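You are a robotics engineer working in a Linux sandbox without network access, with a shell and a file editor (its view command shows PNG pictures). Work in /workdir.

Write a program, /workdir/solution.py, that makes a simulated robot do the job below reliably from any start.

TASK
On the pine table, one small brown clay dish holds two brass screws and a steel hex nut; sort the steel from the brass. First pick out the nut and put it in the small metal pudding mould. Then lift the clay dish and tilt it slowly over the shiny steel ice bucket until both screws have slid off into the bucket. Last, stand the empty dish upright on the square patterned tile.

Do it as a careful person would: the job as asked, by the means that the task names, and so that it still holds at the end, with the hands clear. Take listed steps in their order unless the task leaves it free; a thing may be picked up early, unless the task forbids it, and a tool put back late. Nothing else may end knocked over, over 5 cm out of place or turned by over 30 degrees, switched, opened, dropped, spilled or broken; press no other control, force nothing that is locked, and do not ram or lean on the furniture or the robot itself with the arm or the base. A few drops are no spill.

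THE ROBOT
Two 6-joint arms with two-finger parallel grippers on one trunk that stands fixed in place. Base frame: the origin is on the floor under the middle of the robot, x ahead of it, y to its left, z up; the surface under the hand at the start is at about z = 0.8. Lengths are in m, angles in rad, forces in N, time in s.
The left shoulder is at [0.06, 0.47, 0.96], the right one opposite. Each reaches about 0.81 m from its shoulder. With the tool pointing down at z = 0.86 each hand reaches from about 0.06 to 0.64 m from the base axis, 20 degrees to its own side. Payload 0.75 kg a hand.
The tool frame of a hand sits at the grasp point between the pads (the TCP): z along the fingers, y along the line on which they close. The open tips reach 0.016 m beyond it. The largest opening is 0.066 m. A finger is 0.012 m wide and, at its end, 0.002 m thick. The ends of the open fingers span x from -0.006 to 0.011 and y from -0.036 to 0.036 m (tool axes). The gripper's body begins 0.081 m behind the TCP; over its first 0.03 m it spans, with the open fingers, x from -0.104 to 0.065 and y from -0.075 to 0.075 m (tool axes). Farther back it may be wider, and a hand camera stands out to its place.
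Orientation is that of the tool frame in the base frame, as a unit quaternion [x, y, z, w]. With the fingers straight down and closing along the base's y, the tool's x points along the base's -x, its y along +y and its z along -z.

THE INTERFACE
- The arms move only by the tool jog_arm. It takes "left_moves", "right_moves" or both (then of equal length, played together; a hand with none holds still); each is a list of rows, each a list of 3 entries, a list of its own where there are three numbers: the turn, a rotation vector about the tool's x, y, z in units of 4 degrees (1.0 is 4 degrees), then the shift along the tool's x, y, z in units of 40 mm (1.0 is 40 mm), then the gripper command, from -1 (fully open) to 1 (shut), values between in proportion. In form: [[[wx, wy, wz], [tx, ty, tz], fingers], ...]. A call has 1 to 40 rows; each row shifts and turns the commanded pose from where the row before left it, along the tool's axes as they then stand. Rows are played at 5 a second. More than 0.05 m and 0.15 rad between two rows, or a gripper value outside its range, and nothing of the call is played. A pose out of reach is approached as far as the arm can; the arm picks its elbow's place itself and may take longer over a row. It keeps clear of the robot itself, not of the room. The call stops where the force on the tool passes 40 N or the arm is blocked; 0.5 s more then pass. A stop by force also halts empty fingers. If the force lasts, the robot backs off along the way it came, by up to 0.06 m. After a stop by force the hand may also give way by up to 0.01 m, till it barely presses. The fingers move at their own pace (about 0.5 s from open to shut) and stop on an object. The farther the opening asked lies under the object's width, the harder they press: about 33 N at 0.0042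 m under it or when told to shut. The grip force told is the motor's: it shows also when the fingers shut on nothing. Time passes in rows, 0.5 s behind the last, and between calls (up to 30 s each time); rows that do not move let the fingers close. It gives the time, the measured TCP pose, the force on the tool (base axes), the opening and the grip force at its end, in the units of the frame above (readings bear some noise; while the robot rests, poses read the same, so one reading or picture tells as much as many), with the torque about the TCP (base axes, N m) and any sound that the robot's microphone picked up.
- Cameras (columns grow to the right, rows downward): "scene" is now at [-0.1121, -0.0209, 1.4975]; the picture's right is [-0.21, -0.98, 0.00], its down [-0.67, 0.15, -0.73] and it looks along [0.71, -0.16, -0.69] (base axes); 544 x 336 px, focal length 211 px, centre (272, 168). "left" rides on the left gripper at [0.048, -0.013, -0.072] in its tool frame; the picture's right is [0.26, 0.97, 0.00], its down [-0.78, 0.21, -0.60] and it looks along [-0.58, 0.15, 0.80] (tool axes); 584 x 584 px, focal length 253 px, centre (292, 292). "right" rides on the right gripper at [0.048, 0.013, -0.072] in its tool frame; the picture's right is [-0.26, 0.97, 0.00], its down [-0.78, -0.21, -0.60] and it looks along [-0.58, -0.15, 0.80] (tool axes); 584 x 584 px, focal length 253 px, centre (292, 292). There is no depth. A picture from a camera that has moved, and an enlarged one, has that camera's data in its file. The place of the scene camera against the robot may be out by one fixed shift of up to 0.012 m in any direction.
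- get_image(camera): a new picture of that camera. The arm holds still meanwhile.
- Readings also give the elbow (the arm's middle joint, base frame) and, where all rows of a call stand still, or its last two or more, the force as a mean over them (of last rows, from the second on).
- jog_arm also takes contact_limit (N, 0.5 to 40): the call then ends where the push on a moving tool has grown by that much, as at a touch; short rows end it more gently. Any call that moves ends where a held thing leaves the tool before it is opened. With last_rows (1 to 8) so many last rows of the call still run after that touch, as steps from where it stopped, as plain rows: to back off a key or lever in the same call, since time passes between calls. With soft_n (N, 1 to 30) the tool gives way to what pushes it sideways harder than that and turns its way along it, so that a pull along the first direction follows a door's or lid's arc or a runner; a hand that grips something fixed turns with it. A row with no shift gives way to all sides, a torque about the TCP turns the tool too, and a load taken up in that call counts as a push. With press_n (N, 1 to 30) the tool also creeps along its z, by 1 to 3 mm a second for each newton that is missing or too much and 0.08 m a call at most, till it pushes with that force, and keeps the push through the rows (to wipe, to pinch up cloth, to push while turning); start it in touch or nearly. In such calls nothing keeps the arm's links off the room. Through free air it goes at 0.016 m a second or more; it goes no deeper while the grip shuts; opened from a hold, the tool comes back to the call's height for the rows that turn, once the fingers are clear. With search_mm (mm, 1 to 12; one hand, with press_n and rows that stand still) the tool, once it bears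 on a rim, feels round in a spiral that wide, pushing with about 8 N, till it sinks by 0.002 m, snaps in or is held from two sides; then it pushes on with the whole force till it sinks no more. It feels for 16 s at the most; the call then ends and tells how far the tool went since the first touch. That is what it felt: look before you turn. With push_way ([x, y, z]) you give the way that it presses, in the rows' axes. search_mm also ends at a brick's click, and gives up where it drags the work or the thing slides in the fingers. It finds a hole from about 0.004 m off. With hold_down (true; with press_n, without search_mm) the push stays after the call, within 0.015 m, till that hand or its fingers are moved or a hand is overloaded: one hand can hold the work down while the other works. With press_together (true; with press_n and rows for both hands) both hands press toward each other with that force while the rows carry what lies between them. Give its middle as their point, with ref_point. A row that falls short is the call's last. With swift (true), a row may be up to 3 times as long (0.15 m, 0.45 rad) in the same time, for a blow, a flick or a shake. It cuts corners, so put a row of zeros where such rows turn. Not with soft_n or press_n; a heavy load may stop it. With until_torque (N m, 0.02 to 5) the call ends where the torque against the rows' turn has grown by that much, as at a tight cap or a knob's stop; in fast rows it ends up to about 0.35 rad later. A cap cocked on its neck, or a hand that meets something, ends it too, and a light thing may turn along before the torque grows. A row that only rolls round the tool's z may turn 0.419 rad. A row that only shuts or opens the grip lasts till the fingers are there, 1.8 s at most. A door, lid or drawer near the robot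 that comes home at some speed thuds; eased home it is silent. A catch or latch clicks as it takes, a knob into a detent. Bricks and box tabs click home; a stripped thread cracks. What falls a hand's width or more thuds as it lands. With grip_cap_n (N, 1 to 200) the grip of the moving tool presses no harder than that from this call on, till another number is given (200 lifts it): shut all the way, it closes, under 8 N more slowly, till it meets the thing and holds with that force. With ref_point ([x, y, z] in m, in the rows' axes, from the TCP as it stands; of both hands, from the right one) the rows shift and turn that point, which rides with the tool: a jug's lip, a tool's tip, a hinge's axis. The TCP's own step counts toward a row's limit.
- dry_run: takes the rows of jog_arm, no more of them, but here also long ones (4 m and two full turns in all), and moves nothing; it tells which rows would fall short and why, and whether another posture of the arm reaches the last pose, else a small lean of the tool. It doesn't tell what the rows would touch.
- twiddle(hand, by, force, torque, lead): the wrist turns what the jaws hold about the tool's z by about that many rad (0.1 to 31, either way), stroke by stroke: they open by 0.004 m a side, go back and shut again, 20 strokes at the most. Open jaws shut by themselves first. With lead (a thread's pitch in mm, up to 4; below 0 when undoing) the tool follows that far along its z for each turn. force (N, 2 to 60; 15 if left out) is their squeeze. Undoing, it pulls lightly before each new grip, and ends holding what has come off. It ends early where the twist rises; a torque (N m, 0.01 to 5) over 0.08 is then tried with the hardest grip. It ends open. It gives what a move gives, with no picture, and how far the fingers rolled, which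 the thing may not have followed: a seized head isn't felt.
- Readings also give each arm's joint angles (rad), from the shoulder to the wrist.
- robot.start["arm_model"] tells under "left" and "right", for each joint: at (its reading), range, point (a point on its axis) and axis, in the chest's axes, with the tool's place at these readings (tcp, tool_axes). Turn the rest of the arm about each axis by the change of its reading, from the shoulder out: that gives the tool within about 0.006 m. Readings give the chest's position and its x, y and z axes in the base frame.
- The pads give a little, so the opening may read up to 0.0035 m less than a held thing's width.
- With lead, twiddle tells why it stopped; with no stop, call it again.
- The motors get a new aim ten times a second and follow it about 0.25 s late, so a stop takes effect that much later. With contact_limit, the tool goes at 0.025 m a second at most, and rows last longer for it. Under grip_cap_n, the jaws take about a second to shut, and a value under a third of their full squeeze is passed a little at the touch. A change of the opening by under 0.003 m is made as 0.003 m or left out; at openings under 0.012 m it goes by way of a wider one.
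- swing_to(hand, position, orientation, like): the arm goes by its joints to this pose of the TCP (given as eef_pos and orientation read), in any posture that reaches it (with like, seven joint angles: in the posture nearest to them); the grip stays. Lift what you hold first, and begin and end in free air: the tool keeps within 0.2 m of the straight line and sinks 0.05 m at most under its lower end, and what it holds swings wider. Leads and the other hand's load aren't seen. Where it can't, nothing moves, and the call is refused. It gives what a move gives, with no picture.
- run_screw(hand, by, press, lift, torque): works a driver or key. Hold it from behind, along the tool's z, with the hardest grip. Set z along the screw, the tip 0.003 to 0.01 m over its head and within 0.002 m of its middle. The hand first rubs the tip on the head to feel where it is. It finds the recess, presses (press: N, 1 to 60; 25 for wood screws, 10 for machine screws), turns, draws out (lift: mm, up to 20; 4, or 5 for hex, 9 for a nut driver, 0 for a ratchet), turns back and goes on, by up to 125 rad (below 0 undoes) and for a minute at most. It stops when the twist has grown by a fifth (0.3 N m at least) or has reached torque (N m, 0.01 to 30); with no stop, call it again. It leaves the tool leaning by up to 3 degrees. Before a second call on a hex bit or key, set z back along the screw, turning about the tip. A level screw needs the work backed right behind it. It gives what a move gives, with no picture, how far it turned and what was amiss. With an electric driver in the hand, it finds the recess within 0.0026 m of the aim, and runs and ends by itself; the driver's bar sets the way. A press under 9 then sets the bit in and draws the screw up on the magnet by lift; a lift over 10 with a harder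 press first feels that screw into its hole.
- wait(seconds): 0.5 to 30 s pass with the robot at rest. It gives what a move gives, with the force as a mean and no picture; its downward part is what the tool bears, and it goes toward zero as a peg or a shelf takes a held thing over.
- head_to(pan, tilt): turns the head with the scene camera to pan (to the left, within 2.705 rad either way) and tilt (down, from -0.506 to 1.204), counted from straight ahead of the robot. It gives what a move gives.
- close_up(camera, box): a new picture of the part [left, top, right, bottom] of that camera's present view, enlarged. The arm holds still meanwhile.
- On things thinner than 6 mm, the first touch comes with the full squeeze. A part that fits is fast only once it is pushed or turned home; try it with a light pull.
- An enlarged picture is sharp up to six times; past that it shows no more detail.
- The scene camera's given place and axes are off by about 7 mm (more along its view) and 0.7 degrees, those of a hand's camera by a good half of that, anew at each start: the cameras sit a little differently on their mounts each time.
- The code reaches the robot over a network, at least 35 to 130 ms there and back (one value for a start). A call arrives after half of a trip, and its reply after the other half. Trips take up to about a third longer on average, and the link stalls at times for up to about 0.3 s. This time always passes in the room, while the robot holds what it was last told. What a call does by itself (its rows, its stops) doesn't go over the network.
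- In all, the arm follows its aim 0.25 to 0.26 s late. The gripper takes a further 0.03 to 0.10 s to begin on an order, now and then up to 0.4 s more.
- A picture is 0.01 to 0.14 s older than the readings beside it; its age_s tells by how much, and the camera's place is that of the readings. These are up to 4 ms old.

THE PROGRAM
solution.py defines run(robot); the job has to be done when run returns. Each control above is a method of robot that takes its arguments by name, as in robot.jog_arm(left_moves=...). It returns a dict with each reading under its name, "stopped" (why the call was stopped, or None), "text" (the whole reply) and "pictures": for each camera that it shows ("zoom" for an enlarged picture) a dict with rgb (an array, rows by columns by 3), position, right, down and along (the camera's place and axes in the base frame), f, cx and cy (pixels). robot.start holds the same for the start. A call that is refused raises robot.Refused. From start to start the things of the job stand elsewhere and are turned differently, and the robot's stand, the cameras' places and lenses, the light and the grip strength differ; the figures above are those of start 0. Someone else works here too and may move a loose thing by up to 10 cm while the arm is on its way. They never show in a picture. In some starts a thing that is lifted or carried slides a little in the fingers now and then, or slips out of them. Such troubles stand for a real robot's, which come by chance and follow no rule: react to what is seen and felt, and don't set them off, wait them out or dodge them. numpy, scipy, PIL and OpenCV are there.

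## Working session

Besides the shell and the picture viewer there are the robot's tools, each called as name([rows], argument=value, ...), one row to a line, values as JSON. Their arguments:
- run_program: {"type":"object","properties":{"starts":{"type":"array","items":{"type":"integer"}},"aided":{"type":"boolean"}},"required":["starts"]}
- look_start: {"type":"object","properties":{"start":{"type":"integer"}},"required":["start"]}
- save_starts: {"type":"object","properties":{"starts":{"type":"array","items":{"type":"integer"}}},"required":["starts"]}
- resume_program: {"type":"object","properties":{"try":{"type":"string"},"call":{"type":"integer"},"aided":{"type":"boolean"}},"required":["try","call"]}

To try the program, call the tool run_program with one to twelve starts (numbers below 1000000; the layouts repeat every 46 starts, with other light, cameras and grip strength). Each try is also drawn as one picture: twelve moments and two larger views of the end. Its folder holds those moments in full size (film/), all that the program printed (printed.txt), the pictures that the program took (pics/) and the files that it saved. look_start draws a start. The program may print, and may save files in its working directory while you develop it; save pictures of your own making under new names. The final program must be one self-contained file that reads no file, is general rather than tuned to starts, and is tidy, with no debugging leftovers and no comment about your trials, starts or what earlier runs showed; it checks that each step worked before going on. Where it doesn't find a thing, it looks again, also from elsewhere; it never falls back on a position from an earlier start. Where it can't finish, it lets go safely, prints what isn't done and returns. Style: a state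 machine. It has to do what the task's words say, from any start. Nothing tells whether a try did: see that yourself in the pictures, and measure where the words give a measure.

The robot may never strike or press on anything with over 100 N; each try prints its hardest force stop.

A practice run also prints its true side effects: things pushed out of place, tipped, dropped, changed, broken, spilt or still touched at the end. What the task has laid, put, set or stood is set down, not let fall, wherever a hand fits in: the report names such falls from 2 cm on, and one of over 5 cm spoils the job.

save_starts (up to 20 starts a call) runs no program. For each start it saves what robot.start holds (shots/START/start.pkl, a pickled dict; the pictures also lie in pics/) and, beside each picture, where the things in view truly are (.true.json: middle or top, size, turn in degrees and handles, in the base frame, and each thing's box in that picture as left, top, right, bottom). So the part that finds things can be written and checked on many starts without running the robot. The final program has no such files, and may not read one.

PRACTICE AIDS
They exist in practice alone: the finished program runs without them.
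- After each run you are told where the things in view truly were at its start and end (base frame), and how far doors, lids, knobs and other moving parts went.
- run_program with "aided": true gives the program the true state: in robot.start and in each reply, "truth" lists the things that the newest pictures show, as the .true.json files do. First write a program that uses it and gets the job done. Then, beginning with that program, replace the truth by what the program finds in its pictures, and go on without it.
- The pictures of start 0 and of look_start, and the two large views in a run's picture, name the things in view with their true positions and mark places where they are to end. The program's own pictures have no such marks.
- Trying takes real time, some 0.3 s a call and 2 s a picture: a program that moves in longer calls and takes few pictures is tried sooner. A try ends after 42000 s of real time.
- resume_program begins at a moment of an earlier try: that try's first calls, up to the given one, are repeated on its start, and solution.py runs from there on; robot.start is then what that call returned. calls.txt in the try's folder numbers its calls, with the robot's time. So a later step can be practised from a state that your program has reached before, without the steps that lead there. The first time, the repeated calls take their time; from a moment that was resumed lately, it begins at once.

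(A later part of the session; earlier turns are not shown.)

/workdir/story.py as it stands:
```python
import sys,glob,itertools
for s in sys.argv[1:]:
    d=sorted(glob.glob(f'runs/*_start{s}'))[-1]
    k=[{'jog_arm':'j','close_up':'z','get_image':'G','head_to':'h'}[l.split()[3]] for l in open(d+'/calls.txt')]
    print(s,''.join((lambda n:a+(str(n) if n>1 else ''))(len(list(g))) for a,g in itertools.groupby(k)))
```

```bash
cd /workdir && wc -l src/* && cat src/60_job.py | head -500
```

```text
   51 src/10_head.py
  119 src/20_kin.py
  170 src/30_arm.py
  455 src/40_vision.py
  376 src/50_plan.py
  666 src/60_job.py
 1837 total


# ---------------------------------------------------------------- the job

HEAD = {"pan": 0.0, "tilt": 0.85}
WORK_AREA = np.stack(combinations(np.arange(0.27, 0.76, 0.006), np.arange(-0.58, 0.58, 0.006), [TABLE_Z]), -1)
GREATEST_OFFSET = 0.1  # by how much a hand and the scene camera can disagree about a place
SOUND_HOLD, SHALLOW_HOLD = 0.016, 0.022  # heights of the finger ends on the dish's wall
FARTHEST_MOVE = 0.17  # how far from its last place a thing is looked for
MOST_SETBACKS, MOST_REPEATS, MOST_POURS, MOST_STEPS = 14, 5, 4, 120
MISHAPS = (Setback, np.linalg.LinAlgError, cv2.error)  # a picture that cannot be made out is a setback too


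class Job:
    """The state machine.  Every state is a method that returns the next state, or None at the end."""

    def __init__(self, robot):
        self.link = Link(robot)
        self.arms = [Arm(self.link, side) for side in SIDES]
        self.arm = self.arms[0]  # the arm at work
        self.plan = None  # what it is to do next
        self.onward = {}  # for each arm, what the rest of the step costs with each hold on the dish
        self.things = {}  # places as the scene camera sees them
        self.portraits = {}  # scene views of each thing at its place
        self.overview = self.wide = self.first_wide = self.first_things = None
        self.open_places = WORK_AREA  # where the things of the job may stand
        self.surprise = None  # the arm that found a thing out of place, that thing, and where it found it
        self.part = None  # the nut or stray screw that is to be picked up before the dish
        self.litter = np.zeros((0, 3))  # the brass in the dish, from the dish's place
        self.strips, self.failed_grips, self.passed_over, self.setbacks = [], [], [], []
        self.hand_overs = self.pours = self.counts_due = 0
        self.nut_sorted = self.poured = self.dish_stood = self.screw_lost = False

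    def run(self):
        state = self.survey
        for _ in range(MOST_STEPS):
            try:
                state = state()
            except MISHAPS as setback:
                self.report(setback)
                hopeless = len(self.setbacks) >= MOST_SETBACKS or self.setbacks.count(str(setback)) >= MOST_REPEATS
                state = None if hopeless else self.recover
            if state is None:
                break
        if self.screw_lost or not (self.nut_sorted and self.poured and self.dish_stood):
            self.give_up()

    def report(self, setback):
        self.setbacks.append(str(setback))
        print("Setback:", setback)

    @property
    def cargo(self):
        return self.part.kind if self.part else "dish"

    @property
    def goal(self):
        return {"nut": "mould", "screw": "dish", "dish": "tile" if self.poured else "bucket"}[self.cargo]

    @property
    def looseness(self):
        """How far a held dish has slid out of the fingers, from 0 to 1."""
        return float(ramp(self.arm.hold[0][2], SOUND_HOLD, SHALLOW_HOLD)) if self.arm.load == "dish" else 0.0

    # ------------------------------------------------------------ looking

    def offset(self, arm):
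        known = [each.offset for each in (arm, *self.arms) if each.offset is not None]
        return known[0] if known else np.zeros(3)

    def world(self, arm):
        """The things that stand on the table, in this arm's reckoning."""
        return {kind: place + self.offset(arm) for kind, place in self.things.items() if kind != arm.load}

    def scene_view(self, points=None, show_load=False):
        """The scene camera's picture with the arms masked out, enlarged to frame the given points."""
        if points is None:
            view = self.overview = View(self.link.picture("scene"))
        else:
            size, pixels = np.array(self.overview.seen.shape[::-1]), self.overview.project(points)
            box = size * np.clip((np.ptp(pixels, axis=0) / size).max(), 1 / 6, 1)
            corner = np.clip((pixels.min(0) + pixels.max(0) - box) / 2, 0, size - box)
            view = View(self.link.picture("scene", np.r_[corner, corner + box].round().astype(int).tolist()))
        for arm in self.arms:
            centres, radii = body_balls(arm, arm.q, arm.gap, None if show_load else arm.dish_hold)
            view.hide_balls(centres - self.offset(arm), radii + (0.03 if arm.offset is None else 0.015))
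        return view

    def hand_view(self, arm):
        return hand_view(self.link.picture(arm.side), arm.read_pose, arm.gap, arm.camera_error, arm.lean)

    def look_around(self):
        """Views through the cameras of the empty hands, from one standpoint after another, each with its offset."""
        views = []
        for arm in [arm for arm in self.arms if not arm.load]:
            for pose in lookouts(arm):
                self.travel(arm, pose)
                views.append((self.hand_view(arm), self.offset(arm)))
            self.step_aside(arm)
        return views

    def calibrate(self, arm):
        """Finds the fingers in their own camera, against one piece of table or another."""
        for yaw in (0.0, 0.6, -0.6):
            self.travel(arm, park_pose(arm, yaw))
            arm.camera_error = camera_error(View(self.link.picture(arm.side)), arm.read_pose, arm.gap)
            if arm.camera_error is not None:
                return
        arm.camera_error = np.zeros(3)

    def look_for(self, kind, centre, radius):
        """An enlarged scene view, and where it shows a thing within this radius (or None)."""
        frame = [centre + ring(radius + SHAPES[kind].reach, z, 8) for z in (0, SHAPES[kind].height)]
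        view = self.scene_view(np.vstack(frame), show_load=kind == "dish")
        return view, locate(view, kind, places_round(centre, radius, 0.004))

    def note_place(self, kind, place, view):
        stayed = kind in self.things and length(place - self.things[kind]) < 0.008
        self.portraits[kind] = [view] + (self.portraits[kind][1:] if stayed else [])
        self.things[kind] = place

    def search(self, kind, guesses):
        """Takes a closer look at each of these places till it finds the thing."""
        for guess in guesses:
            view, place = self.look_for(kind, guess, 0.04)
            if place is not None:
                self.note_place(kind, place, view)
                return True
        return False

    def find_things(self):
        """Finds all that stands on the table; what the scene camera misses, the hands' cameras look for."""
        if self.overview is None:
            self.link.call("head_to", **HEAD)
            self.scene_view()
        self.wide = self.scene_view(np.vstack([WORK_AREA, WORK_AREA + 0.1 * UP]))
        regions = {kind: self.open_places for kind in without(SHAPES, self.arm.load)}
        for kind in without(self.things, "dish"):
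            regions[kind] = self.open_places[level(self.open_places - self.things[kind]) < FARTHEST_MOVE]
        missing = [kind for kind in regions if not self.search(kind, likeliest(self.wide, kind, regions[kind]))]
        if self.arm.load != "dish" and "dish" not in missing and "tile" in self.things:
            if level(self.things["dish"] - self.things["tile"]) < 0.09:
                top = on_tile(self.things)[2] + 0.02
                self.things["dish"] = self.wide.crossing(self.things["dish"] + 0.02 * UP, top) - 0.02 * UP
                missing = [kind for kind in missing if kind != "tile"]
        views = self.look_around() if missing else []
        for kind in missing:
            seen = [(locate(view, kind, regions[kind] + offset), offset) for view, offset in views]
            guesses = [place - offset for place, offset in seen if place is not None]
            if not guesses and not {"mould": self.nut_sorted, "bucket": self.poured}.get(kind):
                raise Setback(f"the {kind} is not to be found")
            if guesses and not self.search(kind, guesses):
                place = np.median(guesses, 0)
                self.note_place(kind, place, self.look_for(kind, place, 0.04)[0])
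        if not self.strips:
            self.portray_table()

    def front(self):
        """How near to the robot a thing may stand on the table."""
        return table_front(self.wide, min(place[0] for place in self.things.values())) + 0.02

    def strip_view(self, cells):
        return self.scene_view(cells[::100, ::100].reshape(-1, 3))

    def portray_table(self):
        """Notes how the table looks at first, so that its clutter is never taken for a thing of the job."""
        self.first_wide, self.first_things = self.wide, dict(self.things)
        bare = in_batches(lambda some: bareness(self.wide, some, 0.04, self.things), WORK_AREA)
        self.open_places = WORK_AREA[bare > 0.6]
        for y in np.arange(-0.48, 0.5, 0.24):
            cells = level_grid(np.array([self.front() + 0.19, y, TABLE_Z + 0.003]), 0.2)[:, 50:-50]
            view = self.strip_view(cells)
            self.strips.append((cells, metal(view, cells), view.clear_of(self.things, cells)))

    def find_strays(self):
        """The nut and the screws that lie loose on the table, the nut first."""
        moved = {kind: place for kind, place in self.first_things.items() if level(self.things[kind] - place) > 0.01}
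        parts = []
        for cells, before, known in self.strips:
            view = self.strip_view(cells)
            vacated = view.under(moved, cells)
            bare = (known | vacated) & view.clear_of(self.things, cells)
            parts += loose_parts(view, cells, bare, 0.25, before * ~vacated)
        parts = [part for part in parts if all(length(part.place - place) > 0.02 for place in self.passed_over)]
        return sorted(parts, key=lambda part: part.kind)

    def confirm(self, *kinds):
        """Makes sure that these things are still where they were."""
        for kind in kinds:
            known = self.things[kind]
            view, place = self.look_for(kind, known, 0.125)
            shift = np.nan if place is None else level(place - known)
            if shift < 0.012:
                continue
            alike = np.fmax.reduce([resemblance(view, earlier, kind, known) for earlier in self.portraits[kind]])
            self.portraits[kind][1:] = [view]
            if alike < 0.3 or (shift > 0.035 and not alike > 0.6):
                raise Setback(f"the {kind} is not where it was")

    def sight(self, kind, radius):
        """Finds a thing with the hand's camera and learns the arm's errors from it.  Returns the straightened view."""
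        arm = self.arm
        view, expected = self.hand_view(arm), self.world(arm)[kind]
        place = align(view, kind, expected, radius)
        if place is None or abs(place[2] - expected[2]) > 0.03:
            raise Setback(f"the {arm.side} camera does not find the {kind} standing")
        if length(place - expected) > (0.025 if self.offset(arm).any() else 0.035):
            self.surprise = arm, kind, place
            raise Setback(f"the {kind} is not where the {arm.side} hand expected it")
        arm.lean, arm.offset = view.lean, place - self.things[kind]
        return view

    def reconcile(self):
        """A thing found out of place was moved, or the cameras disagree: what a new survey leaves over is offset."""
        (arm, kind, place), self.surprise = self.surprise, None
        if length(place - self.things[kind]) < GREATEST_OFFSET:
            arm.offset = place - self.things[kind]

    def sight_part(self, part, close):
        """The part as the hand's camera finds it, from close by or from a stand-off."""
        arm = self.arm
        if part.in_dish:
            view = self.sight("dish", 0.012 if close else 0.11)
            dish = self.world(arm)["dish"]
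            floor = dish + DISH_FLOOR * UP
            seen = find_nut(view, at_height(part.place, floor[2]), 0.012) if close else find_nut(view, floor, 0.04)
            seen = seen and replace(seen, in_dish=True, litter=find_brass(view, dish))
        else:
            view, radius = self.hand_view(arm), 0.02 if close else 0.05
            seen = part.kind == "nut" and find_nut(view, part.place, radius, 0.008 if close else 1e-5)
            cells = level_grid(part.place + 0.003 * UP, radius + 0.03)
            near = loose_parts(view, cells, view.clear_of(self.world(arm), cells), 0.18)
            near = [each for each in near if each.kind == part.kind]
            seen = seen or min(near, key=lambda each: length(each.place - part.place), default=None)
            if not seen and not close:
                self.passed_over.append(self.part.place)
        if not seen:
            raise Setback(f"the {arm.side} camera does not find the {part.kind}")
        return seen

    def sight_load(self):
        """Learns from the scene camera's view of the held dish by how much the arm is off in this posture."""
        arm = self.arm
        reckoned = held_place(arm.hold, arm.pose)
        place = self.look_for("dish", reckoned - arm.offset, 0.035)[1]
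        if place is not None:
            arm.offset = reckoned - place

    def check_hold(self):
        """Measures how the dish now sits in the fingers, and looks whether there is brass in it."""
        arm = self.arm
        view = self.hand_view(arm)
        view.straighten(swing(UP, arm.pose[1] @ arm.hold[1][2]))
        place = align(view, "dish", held_place(arm.hold, (view.tip, view.lean.T @ arm.read_pose[1])), 0.012)
        if place is not None:
            arm.hold = facing(view.tip - place, view.lean.T @ arm.read_pose[1])
            self.note_brass(find_brass(view, place))

    def note_brass(self, brass):
        if len(brass) and self.pours < MOST_POURS:
            self.poured = False

    # ------------------------------------------------------------ moving

    def travel(self, arm, pose, within=None):
        arm.follow(route(arm, pose, self.world(arm)))
        if within:
            arm.settle(pose, within)

    def step_aside(self, arm):
        """Takes an arm out of the scene camera's way; with a load it stays low and over the table."""
        if arm.load:
            self.travel(arm, waiting_pose(arm, self.world(arm)))
        elif length(arm.pose[0] - park_pose(arm)[0]) > 0.05:
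            self.travel(arm, park_pose(arm))

    def approach(self, target, axes):
        """Goes to where the hand's camera sees the target, and looks whether anything has moved meanwhile."""
        arm = self.arm
        self.travel(arm, stand_off(arm, target, axes, self.world(arm)))
        self.confirm(*self.world(arm))

    def hover(self, kind, above, axes, within):
        """Brings the hand to a point counted from a thing's place, steering by its camera.  Returns the last view."""
        for _ in range(3):
            tip = self.world(self.arm)[kind] + above
            if self.arm.joints((tip, axes))[1] > LONGEST_STRETCH + 0.009:
                raise Setback(f"the {kind} is beyond the {self.arm.side} arm's reach")
            self.travel(self.arm, (tip, axes), within)
            view = self.sight(kind, 0.03)
            if length(self.world(self.arm)[kind] + above - tip) < 0.008:
                break
        return view

    def set_down(self, place, pose):
        """Brings the load to a place, lowers it till the ground bears it, lets go and draws the hand clear."""
        arm = self.arm
        from_place = pose[0] - place - self.offset(arm)
        self.travel(arm, withdrawn(arm, pose, 0.04 * UP))
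        self.confirm(*self.world(arm))
        if arm.load == "dish":
            self.sight_load()
        pose = place + self.offset(arm) + from_place, pose[1]
        arm.glide(lifted(pose, 0.012), 0.005)
        arm.settle(lifted(pose, 0.012), 0.003)
        arm.touch_down(pose)
        self.release(0.02 if arm.load == "dish" else NUT_GAP)

    def release(self, gap):
        arm = self.arm
        arm.load = arm.hold = None
        arm.set_gap(gap)
        arm.glide(withdrawn(arm, arm.pose, 0.03 * UP - 0.025 * arm.pose[1][:, 2]), 0.006)

    def let_go_inside(self, pose):
        """Opens a little and shuts again: that shows that the part is gone, and keeps the fingers off the walls."""
        arm = self.arm
        kind, hold = arm.load, arm.hold
        for rise in (0.004, 0.008, 0.012):
            arm.load = arm.hold = None
            arm.set_gap(arm.gap + 0.006)
            arm.set_gap(0)
            if arm.gap < HELD_GAPS[kind][0]:
                return
            arm.load, arm.hold = kind, hold
            arm.glide(lifted(pose, rise), learn=False)
        raise Setback(f"the {kind} does not come free")

    # ------------------------------------------------------------ weighing a hand-over

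    def ways_on(self):
        """For each arm its holds on the cargo, and what it costs to reach the goal with each."""
        return {arm: goal_costs(arm, self.goal, without(self.world(arm), self.cargo)) for arm in self.arms}

    def spot_costs(self, arm, holds, spots):
        """For each spot and hold, how awkward it is for the arm to have the cargo stand there."""
        things = without(self.world(arm), self.cargo)
        return np.array([stand_costs(arm, holds, spot + self.offset(arm), things)[0].min(-1) for spot in spots])

    def bare_spots(self):
        """Spots of the table that have room for the cargo, and how cramped each is."""
        radius = SHAPES["dish"].reach if self.cargo == "dish" else 0.02
        spots, cramped = free_spots(without(self.things, self.cargo), radius, self.front())
        bare = bareness(self.wide, spots, radius + 0.01, {"dish": self.things["dish"]})
        return spots, np.where(bare > 0.7, cramped, np.inf)

    def relay_spots(self, ways):
        """Bare spots, each with the cost of taking the cargo up there and bringing it to its goal."""
        spots, cramped = self.bare_spots()
        taking = np.full(len(spots), np.inf)
        for arm, (holds, costs) in ways.items():
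            best = np.argsort(costs)[:min(np.isfinite(costs).sum(), 9)]
            if len(best):
                costs = self.spot_costs(arm, (holds[0][best], holds[1][best]), spots) + costs[best]
                taking = np.minimum(taking, costs.min(1))
        return spots, HAND_OVER_COST * (1 + self.hand_overs) + cramped + taking

    def laying(self, spots, costs):
        """The best way to set the load down on one of these spots."""
        arm = self.arm
        distances = level(spots - held_place(arm.hold, arm.pose))
        costs = costs + self.spot_costs(arm, arm.hold, spots) + (1 + 15 * self.looseness) * distances
        spot = spots[np.argmin(costs)]
        choice = best_pose(arm, *stand_costs(arm, arm.hold, spot + self.offset(arm), self.world(arm)))
        return replace(choice, cost=costs.min(), details=spot)

    # ------------------------------------------------------------ states

    def survey(self):
        """With both arms out of the way, finds everything and decides what is left to do."""
        for arm in self.arms:
            if arm.camera_error is None:
                self.calibrate(arm)
            self.step_aside(arm)
        self.find_things()
        if self.surprise:
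            self.reconcile()
        if self.arm.load:
            return self.choose_way
        dish = self.things["dish"]
        view = self.scene_view(dish + ring(0.11, 0.015))
        self.litter = find_brass(view, dish) - dish
        self.note_brass(self.litter)
        nut = find_nut(view, dish + DISH_FLOOR * UP, 0.04)
        self.part = nut and replace(nut, in_dish=True, litter=dish + self.litter)
        if not nut and (self.pours or self.setbacks or not self.nut_sorted):
            self.part = next(iter(self.find_strays()), None)
        if self.cargo == "nut":
            self.nut_sorted = False
        elif not self.nut_sorted:
            return self.seek_nut
        if self.part:
            return self.choose_pinch
        if self.poured and self.counts_due:
            return self.count_screws
        self.dish_stood = self.dish_stood and self.poured and stands_on_tile(view, self.first_wide, self.things)
        return None if self.dish_stood else self.choose_dish_grip

    def seek_nut(self):
        """The scene camera does not show the nut: the hands look into dish and mould, and over the table."""
        for vessel in ("dish", "mould"):
            plan = cheapest(drop_in(arm, vessel, self.world(arm)) for arm in self.arms)
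            if not np.isfinite(plan.cost):
                continue
            self.arm = arm = plan.arm
            self.approach(plan.pose[0], plan.pose[1])
            self.sight(vessel, 0.11)
            view = self.hover(vessel, 0.085 * UP - 0.04 * plan.pose[1][:, 0], plan.pose[1], 0.005)
            place = self.world(arm)[vessel]
            nut = vessel == "dish" and find_nut(view, place + DISH_FLOOR * UP, 0.04)
            self.step_aside(arm)
            if nut:
                self.part = replace(nut, in_dish=True, litter=find_brass(view, place)).shifted(-arm.offset)
                return self.choose_pinch
            if vessel == "mould" and holds_nut(view, place):
                self.nut_sorted = True
                return self.survey
        for view, offset in self.look_around():
            nut = find_nut(view, at_height(view.tip, TABLE_Z) + [0.08, 0, offset[2]], 0.2)
            if nut:
                self.part = nut.shifted(-offset)
                return self.choose_pinch
        raise Setback("the nut is not to be found")

    def choose_pinch(self):
        drops = [drop_in(arm, self.goal, self.world(arm)).cost for arm in self.arms]
        grips = [pinch(arm, self.part.shifted(self.offset(arm)), self.world(arm)) for arm in self.arms]
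        self.plan = cheapest(replace(grip, cost=grip.cost + min(drop, min(drops) + HAND_OVER_COST + 1))
                             for grip, drop in zip(grips, drops))
        if not np.isfinite(self.plan.cost):
            if self.cargo == "screw":
                self.passed_over.append(self.part.place)
                self.screw_lost = True
            raise Setback(f"the {self.cargo} or the {self.goal} is out of reach")
        self.arm = self.plan.arm
        return self.pick_part

    def pick_part(self):
        arm, plan = self.arm, self.plan
        arm.set_gap(NUT_GAP)
        for _ in range(2):
            self.approach(self.part.place + self.offset(arm), plan.pose[1])
            part = self.sight_part(self.part.shifted(self.offset(arm)), close=False)
            plan = pinch(arm, part, self.world(arm), arm.pose[1], self.failed_grips)
            if not np.isfinite(plan.cost):
                raise Setback(f"there is no grip on the {part.kind}")
            if length(turn_of(plan.pose[1] @ arm.pose[1].T)) < 0.45:
                break
        pose = plan.pose
        self.travel(arm, lifted(pose, 0.035))
        for _ in range(3):
            arm.glide(lifted(pose, 0.018))
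            arm.settle(lifted(pose, 0.018), 0.002)
            shift = self.sight_part(part, close=True).place - part.place
            part, pose = part.shifted(shift), (pose[0] + shift, pose[1])
            if length(shift) < 0.005:
                break
        arm.glide(lifted(pose, 0.011), 0.004)
        arm.settle(lifted(pose, 0.011), 0.001)
        if part.in_dish:
            arm.glide(lifted(pose, -0.003), 0.003, learn=False)
        else:
            arm.touch_down(pose)
        arm.set_gap(0)
        least, most = HELD_GAPS[part.kind]
        if not (0.0125 if part.in_dish else least) < arm.gap < most:
            self.failed_grips.append(pose[1])
            self.release(NUT_GAP)
            raise Setback(f"the fingers did not close on the {part.kind} alone")
        arm.load, arm.hold = part.kind, (pose[0] - part.place, arm.pose[1])
        arm.glide(withdrawn(arm, arm.pose, 0.05 * UP), 0.006)
        return self.choose_way

    def choose_way(self):
        """With the load in hand: on to its goal, or down on the table to be taken up anew."""
        arm, things = self.arm, self.world(self.arm)
        if arm.load == "dish":
            self.check_hold()
        if self.goal == "bucket":
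            self.plan, state = pour(arm, arm.hold, things), self.pour_screws
            self.plan.cost += 5 * HAND_OVER_COST * self.looseness
        elif self.goal == "tile":
            self.plan = best_pose(arm, *stand_costs(arm, arm.hold, on_tile(things), without(things, "tile")))
            state = self.stand_dish
        else:
            self.plan, state = drop_in(arm, self.goal, things), self.put_part
        if self.plan.cost > HAND_OVER_COST + 1:
            relay = self.laying(*self.relay_spots(self.ways_on()))
            if self.plan.cost >= relay.cost + 1:
                self.plan, state = relay, self.hand_over
        return state

    def hand_over(self):
        if not np.isfinite(self.plan.cost):
            raise Setback(f"neither the {self.goal} nor a place to set the {self.cargo} down is in reach")
        self.set_down(self.plan.details, self.plan.pose)
        self.hand_overs += 1
        return self.survey

    def put_part(self):
```

```bash
cd /workdir && sed -n 500,700p src/60_job.py; cat src/30_arm.py
```

```text
    def put_part(self):
        """Lays the nut in the mould, or a stray screw back in the dish."""
        arm, vessel = self.arm, self.goal
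        self.approach(self.world(arm)[vessel] + 0.015 * UP, self.plan.pose[1])
        self.sight(vessel, 0.11)
        plan = drop_in(arm, vessel, self.world(arm))
        if not np.isfinite(plan.cost):
            return self.choose_way
        target, axes = plan.pose[0] - self.world(arm)[vessel], plan.pose[1]
        self.hover(vessel, at_height(target, 0.064), axes, 0.002)
        pose = self.world(arm)[vessel] + target, axes
        arm.glide(lifted(pose, 0.03), 0.006)
        arm.settle(lifted(pose, 0.03), 0.002)
        arm.glide(pose, 0.005, learn=False)
        if arm.pose[0][2] > pose[0][2] + 0.01:
            raise Setback(f"the hand does not get into the {vessel}")
        self.let_go_inside(pose)
        arm.glide(withdrawn(arm, pose, 0.075 * UP), 0.006)
        self.hand_overs = 0
        if vessel == "mould":
            self.nut_sorted = holds_nut(self.sight("mould", 0.03), self.world(arm)["mould"])
        else:
            self.poured = False
        return self.survey

    def choose_dish_grip(self):
        ways = self.ways_on()
        spots, costs = self.relay_spots(ways)
        best = np.argsort(costs)[:40]
        for arm, (holds, direct) in ways.items():
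            relayed = (self.spot_costs(arm, holds, spots[best]) + costs[best, None]).min(0)
            self.onward[arm] = np.minimum(direct, rim_holds(arm)[1] + relayed)
        self.plan = cheapest(rim_grip(arm, self.world(arm), self.litter, self.onward[arm]) for arm in self.arms)
        if not np.isfinite(self.plan.cost):
            raise Setback(f"the dish or the {self.goal} is out of reach")
        self.arm = self.plan.arm
        return self.pick_dish

    def pick_dish(self):
        arm, plan = self.arm, self.plan
        arm.set_gap(RIM_GAP)
        self.approach(0.6 * self.world(arm)["dish"] + 0.4 * plan.pose[0], plan.pose[1])
        view = self.sight("dish", 0.11)
        dish = self.world(arm)["dish"]
        litter = np.vstack([self.litter, find_brass(view, dish) - dish])
        plan = rim_grip(arm, self.world(arm), litter, self.onward[arm], arm.pose[1])
        if not np.isfinite(plan.cost):
            raise Setback("there is no grip on the dish")
        target, axes = plan.pose[0] - dish, plan.pose[1]
        wall = UP + np.tan(WALL_LEAN) * heading(bearing(target))
        self.hover("dish", target + 0.042 * wall, axes, 0.003)
        pose = self.world(arm)["dish"] + target + 0.014 * wall, axes
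        arm.glide(pose, 0.006)
        arm.settle(pose, 0.002)
        self.sight("dish", 0.012)
        pose = self.world(arm)["dish"] + target, axes
        arm.glide(pose, 0.004, learn=False)
        if arm.pose[0][2] > pose[0][2] + 0.002:
            arm.settle(pose, 0.002)
        if arm.pose[0][2] > pose[0][2] + 0.006:
            raise Setback("the fingers do not get down beside the dish's wall")
        arm.set_gap(0)
        if not HELD_GAPS["dish"][0] < arm.gap < HELD_GAPS["dish"][1]:
            self.release(RIM_GAP)
            raise Setback("the fingers did not close on the dish's wall alone")
        arm.load, arm.hold = "dish", facing(arm.pose[0] - self.world(arm)["dish"], arm.pose[1])
        arm.glide(withdrawn(arm, arm.pose_at(way_out(arm, arm.q, self.world(arm))), 0.035 * UP), 0.005)
        return self.choose_way

    def pour_screws(self):
        arm, plan = self.arm, self.plan

        def tip(first, last, step):
            poses = pour_poses(arm, arm.hold, self.world(arm)["bucket"], *plan.details, degrees(first, last, step))
            arm.follow(arm.joints(poses)[0])

        if held_place(arm.hold, arm.pose)[0] - arm.offset[0] < self.front() + 0.75 * EDGE_ROOM:
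            inland = self.laying(*self.bare_spots())
            if np.isfinite(inland.cost):
                self.travel(arm, lifted(inland.pose, 0.025))
        self.travel(arm, plan.pose, 0.005)
        planned = arm.hold
        self.check_hold()
        if length(arm.hold[0] - planned[0]) > 0.007:
            return self.choose_way
        self.confirm("bucket")
        tip(0, 55, 2.5)
        try:
            self.confirm("bucket")
        except Setback:
            tip(55, 0, -5)
            raise
        self.pours, self.hand_overs = self.pours + 1, 0
        tip(55, 120, 2.5)
        self.poured, self.counts_due = True, 2
        arm.play([], rests=8)
        tip(120, 0, -5)
        self.check_hold()
        if self.poured:
            return self.choose_way
        self.plan = self.laying(*self.relay_spots(self.ways_on()))
        return self.hand_over

    def count_screws(self):
        """Looks into the bucket; if a screw is missing, it looks once more after a new survey."""
        plan = cheapest(peer_down(arm, self.world(arm)["bucket"], self.world(arm)) for arm in self.arms)
        self.counts_due -= 1
        if not np.isfinite(plan.cost):
            raise Setback("no hand can look into the bucket")
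        self.arm = arm = plan.arm
        arm.set_gap(FULL_GAP)
        self.travel(arm, plan.pose)
        self.screw_lost = screws_in(self.hand_view(arm), self.world(arm)["bucket"]) < 2
        if not self.screw_lost:
            self.counts_due = 0
        return self.seek_screw if self.screw_lost and not self.counts_due else self.survey

    def seek_screw(self):
        """The scene camera does not show a missing screw: the hands look over the table round the bucket."""
        for view, offset in self.look_around():
            cells = level_grid(self.things["bucket"] + offset + 0.003 * UP, 0.2)
            bare = view.clear_of({kind: place + offset for kind, place in self.things.items()}, cells)
            for part in [part.shifted(-offset) for part in loose_parts(view, cells, bare, 0.18)]:
                was_bare = bareness(self.first_wide, part.place[None], 0.03, self.first_things)[0] > 0.9
                if part.kind == "screw" and was_bare:
                    self.part = part
                    return self.choose_pinch
        return self.survey

    def stand_dish(self):
        self.set_down(on_tile(self.things), self.plan.pose)
        self.dish_stood = True
        return self.survey

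    def recover(self):
        """After a setback: lets go of what is not held soundly, draws the hand clear and looks again."""
        arm = self.arm
        if arm.load and arm.gap < HELD_GAPS[arm.load][0]:
            self.release(0.02)
        arm.follow(way_up(arm, self.world(arm)))
        return self.survey

    def give_up(self):
        """Sets down what is held, draws the hands clear and tells what is left undone."""
        for attempt in range(4):
            try:
                self.recover()
                if self.arm.load:
                    if attempt == 0:
                        self.survey()
                    plan = self.laying(*self.bare_spots())
                    self.set_down(plan.details, plan.pose)
                self.step_aside(self.arm)
                break
            except MISHAPS as setback:
                self.report(setback)
        steps = {
            "the nut is not in the mould": self.nut_sorted,
            "the screws are not both in the bucket": self.poured and not self.screw_lost,
            "the dish is not on the tile": self.dish_stood,
            f"the {self.arm.load} is still held": not self.arm.load,
        }
        print("Not done:", "; ".join(text for text, done in steps.items() if not done))


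def run(robot):
    Job(robot).run()


# ---------------------------------------------------------------- moving an arm

class Setback(Exception):
    """A step did not work out."""


class Link:
    """The robot's controls, with the newest readings kept at hand."""

    def __init__(self, robot):
        self.robot, self.reading, self.gains = robot, robot.start, {}

    def call(self, control, **arguments):
        try:
            reply = getattr(self.robot, control)(**arguments)
        except self.robot.Refused as refusal:
            raise Setback(f"{control} was refused: {refusal}") from refusal
        if "left_eef_pos" in reply:
            self.reading = reply
        return reply

    def picture(self, camera, box=None):
        """A new picture, whole or enlarged, with the gains that balanced the first one from that camera."""
        if box:
            picture = self.call("close_up", camera=camera, box=box)["pictures"]["zoom"]
        else:
            picture = self.call("get_image", camera=camera)["pictures"][camera]
        if camera not in self.gains:
            self.gains[camera] = balance(picture["rgb"], FINGER_TINT if camera in SIDES else TRUNK_TINT)
        return {**picture, "gains": self.gains[camera]}


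class Arm:
    """One arm, with what has been learned about its errors.

    Friction holds the joints back, so every aim is led by a learned amount.  The hand truly leans
    otherwise than it reads (lean), and it finds things a little off the scene camera's places (offset).
    """

    def __init__(self, link, side):
        self.link, self.side = link, side
        self.lean, self.offset, self.camera_error = np.eye(3), None, None
        self.load, self.hold = None, None
        camera, (tip, axes) = link.reading["pictures"][side], self.read_pose
        self.eye = (camera["position"] - tip) @ axes  # where its camera sits, in tool axes
        self.grip, self.aim = -1.0, self.read_pose
        self.way, self.learned = np.zeros(6), {1: np.zeros(6), -1: np.zeros(6)}

    @property
    def q(self):
        mirror = -1 if self.side == "left" else 1
        angles = np.array(self.link.reading[self.side + "_joint angles"])
        return angles[[0, 1, 3, 4, 5, 6]] * [mirror, 1, 1, mirror, 1, mirror]

    @property
    def read_pose(self):
        axes = Rotation.from_quat(self.link.reading[self.side + "_orientation"]).as_matrix()
        return np.array(self.link.reading[self.side + "_eef_pos"]) + axes @ TCP_TO_TIP, axes

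    @property
    def pose(self):
        tip, axes = self.read_pose
        return tip, self.lean.T @ axes

    @property
    def gap(self):
        return self.link.reading[self.side + "_finger_gap"]

    @property
    def dish_hold(self):
        return self.hold if self.load == "dish" else None

    def joints(self, pose):
        return joints_for(self.side, pose[0], self.lean @ pose[1])

    def pose_at(self, q):
        tip, axes = forward(self.side, q)
        return tip, self.lean.T @ axes

    def lead(self, q):
        rising = np.array([0.002, 0.006, 0.004, 0.003, 0.004, 0.002]) + self.learned[1]
        falling = self.learned[-1] - [0.003, 0.017 + 0.026 * max(q[1], 0), 0.008, 0.003, 0.004, 0.002]
        return np.where(self.way > 0, rising, np.where(self.way < 0, falling, 0.0))

    def rows_to(self, pose):
        """The rows of jog_arm that take the aim to this pose."""
        rows = []
        for tip, axes in blend(self.aim, pose, 0.045, 0.14):
            shift = self.aim[1].T @ (tip - self.aim[0] - (axes - self.aim[1]) @ TCP_TO_TIP)
            rows.append([(turn_of(self.aim[1].T @ axes) / np.radians(4)).tolist(), (shift / 0.04).tolist(), self.grip])
            self.aim = tip, axes
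        return rows

    def play(self, rows, rests=1):
        """Plays the rows and rests a moment; False where a force stopped them."""
        rows = rows + [[[0.0] * 3, [0.0] * 3, self.grip]] * rests
        for first in range(0, len(rows), 40):
            stopped = self.link.call("jog_arm", **{self.side + "_moves": rows[first:first + 40]})["stopped"]
            if stopped:
                self.aim, self.way = self.read_pose, np.zeros(6)
            if self.load and self.gap < HELD_GAPS[self.load][0]:
                raise Setback(f"the {self.load} slipped from the fingers")
            if stopped and "blocked" in stopped:
                raise Setback(f"the {self.side} arm is blocked")
            if stopped:
                return False
        return True

    def drive(self, goals, learn=True):
        """Takes the joints through these angles, one row each."""
        expected, driven, rows = self.q, np.zeros(6, bool), []
        held = joints_for(self.side, *self.aim)[0]
        for goal in goals:
            step = goal - expected
            moving = (np.abs(step) > 0.002) | (step * self.way > 0.0003)
            self.way = np.where(moving, np.sign(step), self.way)
            expected = np.where(moving, goal, expected)
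            driven |= moving
            rows += self.rows_to(forward(self.side, np.where(driven, expected + self.lead(expected), held)))
        if not self.play(rows):
            return False
        if learn:
            miss = np.clip(expected - self.q, -0.012, 0.012) * driven
            for way in (1, -1):
                self.learned[way] = np.clip(self.learned[way] + miss * np.where(self.way == way, 0.7, 0.3), -0.02, 0.02)
        return True

    def follow(self, path, learn=True):
        """Drives along a path.  Friction alone can trip the force stop, so a stop is tried again."""
        for _ in range(4):
            if self.drive(path, learn):
                return
            path = path[np.argmin(length(path - self.q)):]
            path = np.vstack([self.q + (path[0] - self.q) * np.array([[0.33], [0.67]]), path])
        raise Setback(f"the {self.side} arm is blocked")

    def glide(self, pose, step=0.008, learn=True):
        """Goes straight to a pose near by."""
        self.follow(np.array([self.joints(stage)[0] for stage in blend(self.pose, pose, step, 0.06)]), learn)

    def settle(self, pose, within):
        """Trims the tip's place in free air, sparing the shoulder, whose friction is by far the greatest."""
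        for _ in range(4):
            miss = pose[0] - self.pose[0]
            if length(miss * [1, 1, 0.5]) < within:
                return
            q = self.q
            tip, axes = self.pose_at(q)
            tips, turned = self.pose_at(q + 1e-4 * np.eye(6))
            slopes = np.vstack([(tips - tip).T, 0.03 * turn_of(turned @ axes.T).T]) / 1e-4
            wanted = np.r_[miss, 0.03 * turn_of(pose[1] @ axes.T)]
            if length(miss) < 0.006:
                slopes[:, 1] = 0
            self.drive([q + np.linalg.solve(slopes.T @ slopes + 1e-4 * np.eye(6), slopes.T @ wanted)])

    def touch_down(self, pose):
        """Sinks through the pose in short steps till the ground stops the hand, then stops pressing."""
        for depth in np.arange(-0.007, 0.024, 0.005):
            height = self.pose[0][2]
            self.follow(self.joints(lifted(pose, -depth))[0][None], learn=False)
            if depth > -0.005 and height - self.pose[0][2] < 0.002:
                break
        self.way = np.zeros(6)
        self.play(self.rows_to(forward(self.side, self.q - [0, 0.004, 0, 0, 0, 0])))

    def set_gap(self, gap):
        self.grip = float(np.clip(1 - 2 * gap / FULL_GAP, -1, 1))
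        self.play([], rests=4)
```

```bash
cd /workdir && ls runs | tail -5; python story.py 3041 | head -80
```

```text
062_start3043
062_start3044
062_start3045
062_start3046
062_start3047
3041 jGjGhGz11j2z4Gj2Gj6z4Gj5z11jz4GjGj2z4Gj2Gj2GjGj2GjGj2z11jz4Gj2Gj2z4GjGj2GjGj2GjGj2z11jz4Gj2Gj2z4Gj2Gj2GjGj2GjGj2z11jz4Gj2Gj2z4GjGj2GjGj2GjGj2z11jz4Gj3Gj2z4GjGj2GjGj2GjGj2
```

```bash
cd /workdir && ls runs/062_start3041; cat runs/062_start3041/printed.txt; sed -n 30,60p runs/062_start3041/calls.txt | cut -c1-260
```

```text
calls.txt
film
film.png
pics
printed.txt
solution.py
Setback: the nut slipped from the fingers
Setback: the nut is not to be found
Setback: the nut is not to be found
Setback: the nut is not to be found
Setback: the nut is not to be found
Setback: the nut is not to be found
Not done: the nut is not in the mould; the screws are not both in the bucket; the dish is not on the tile
30 22.7 s jog_arm
31 24.2 s jog_arm
32 26.8 s jog_arm
33 29.7 s jog_arm
34 29.8 s close_up
35 29.9 s close_up
36 29.9 s close_up
37 30.1 s close_up
38 30.2 s get_image
39 32.2 s jog_arm
40 33.8 s jog_arm
41 36.5 s jog_arm
42 37.7 s jog_arm
43 40.8 s jog_arm
44 40.9 s close_up
45 41.0 s close_up
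46 41.1 s close_up
47 41.1 s close_up
48 41.2 s close_up
49 41.3 s close_up
50 41.3 s close_up
51 41.6 s close_up
52 41.8 s close_up
53 42.0 s close_up
54 42.3 s close_up
55 46.6 s jog_arm
56 46.7 s close_up
57 46.7 s close_up
58 46.8 s close_up
59 47.0 s close_up
60 47.0 s get_image
```

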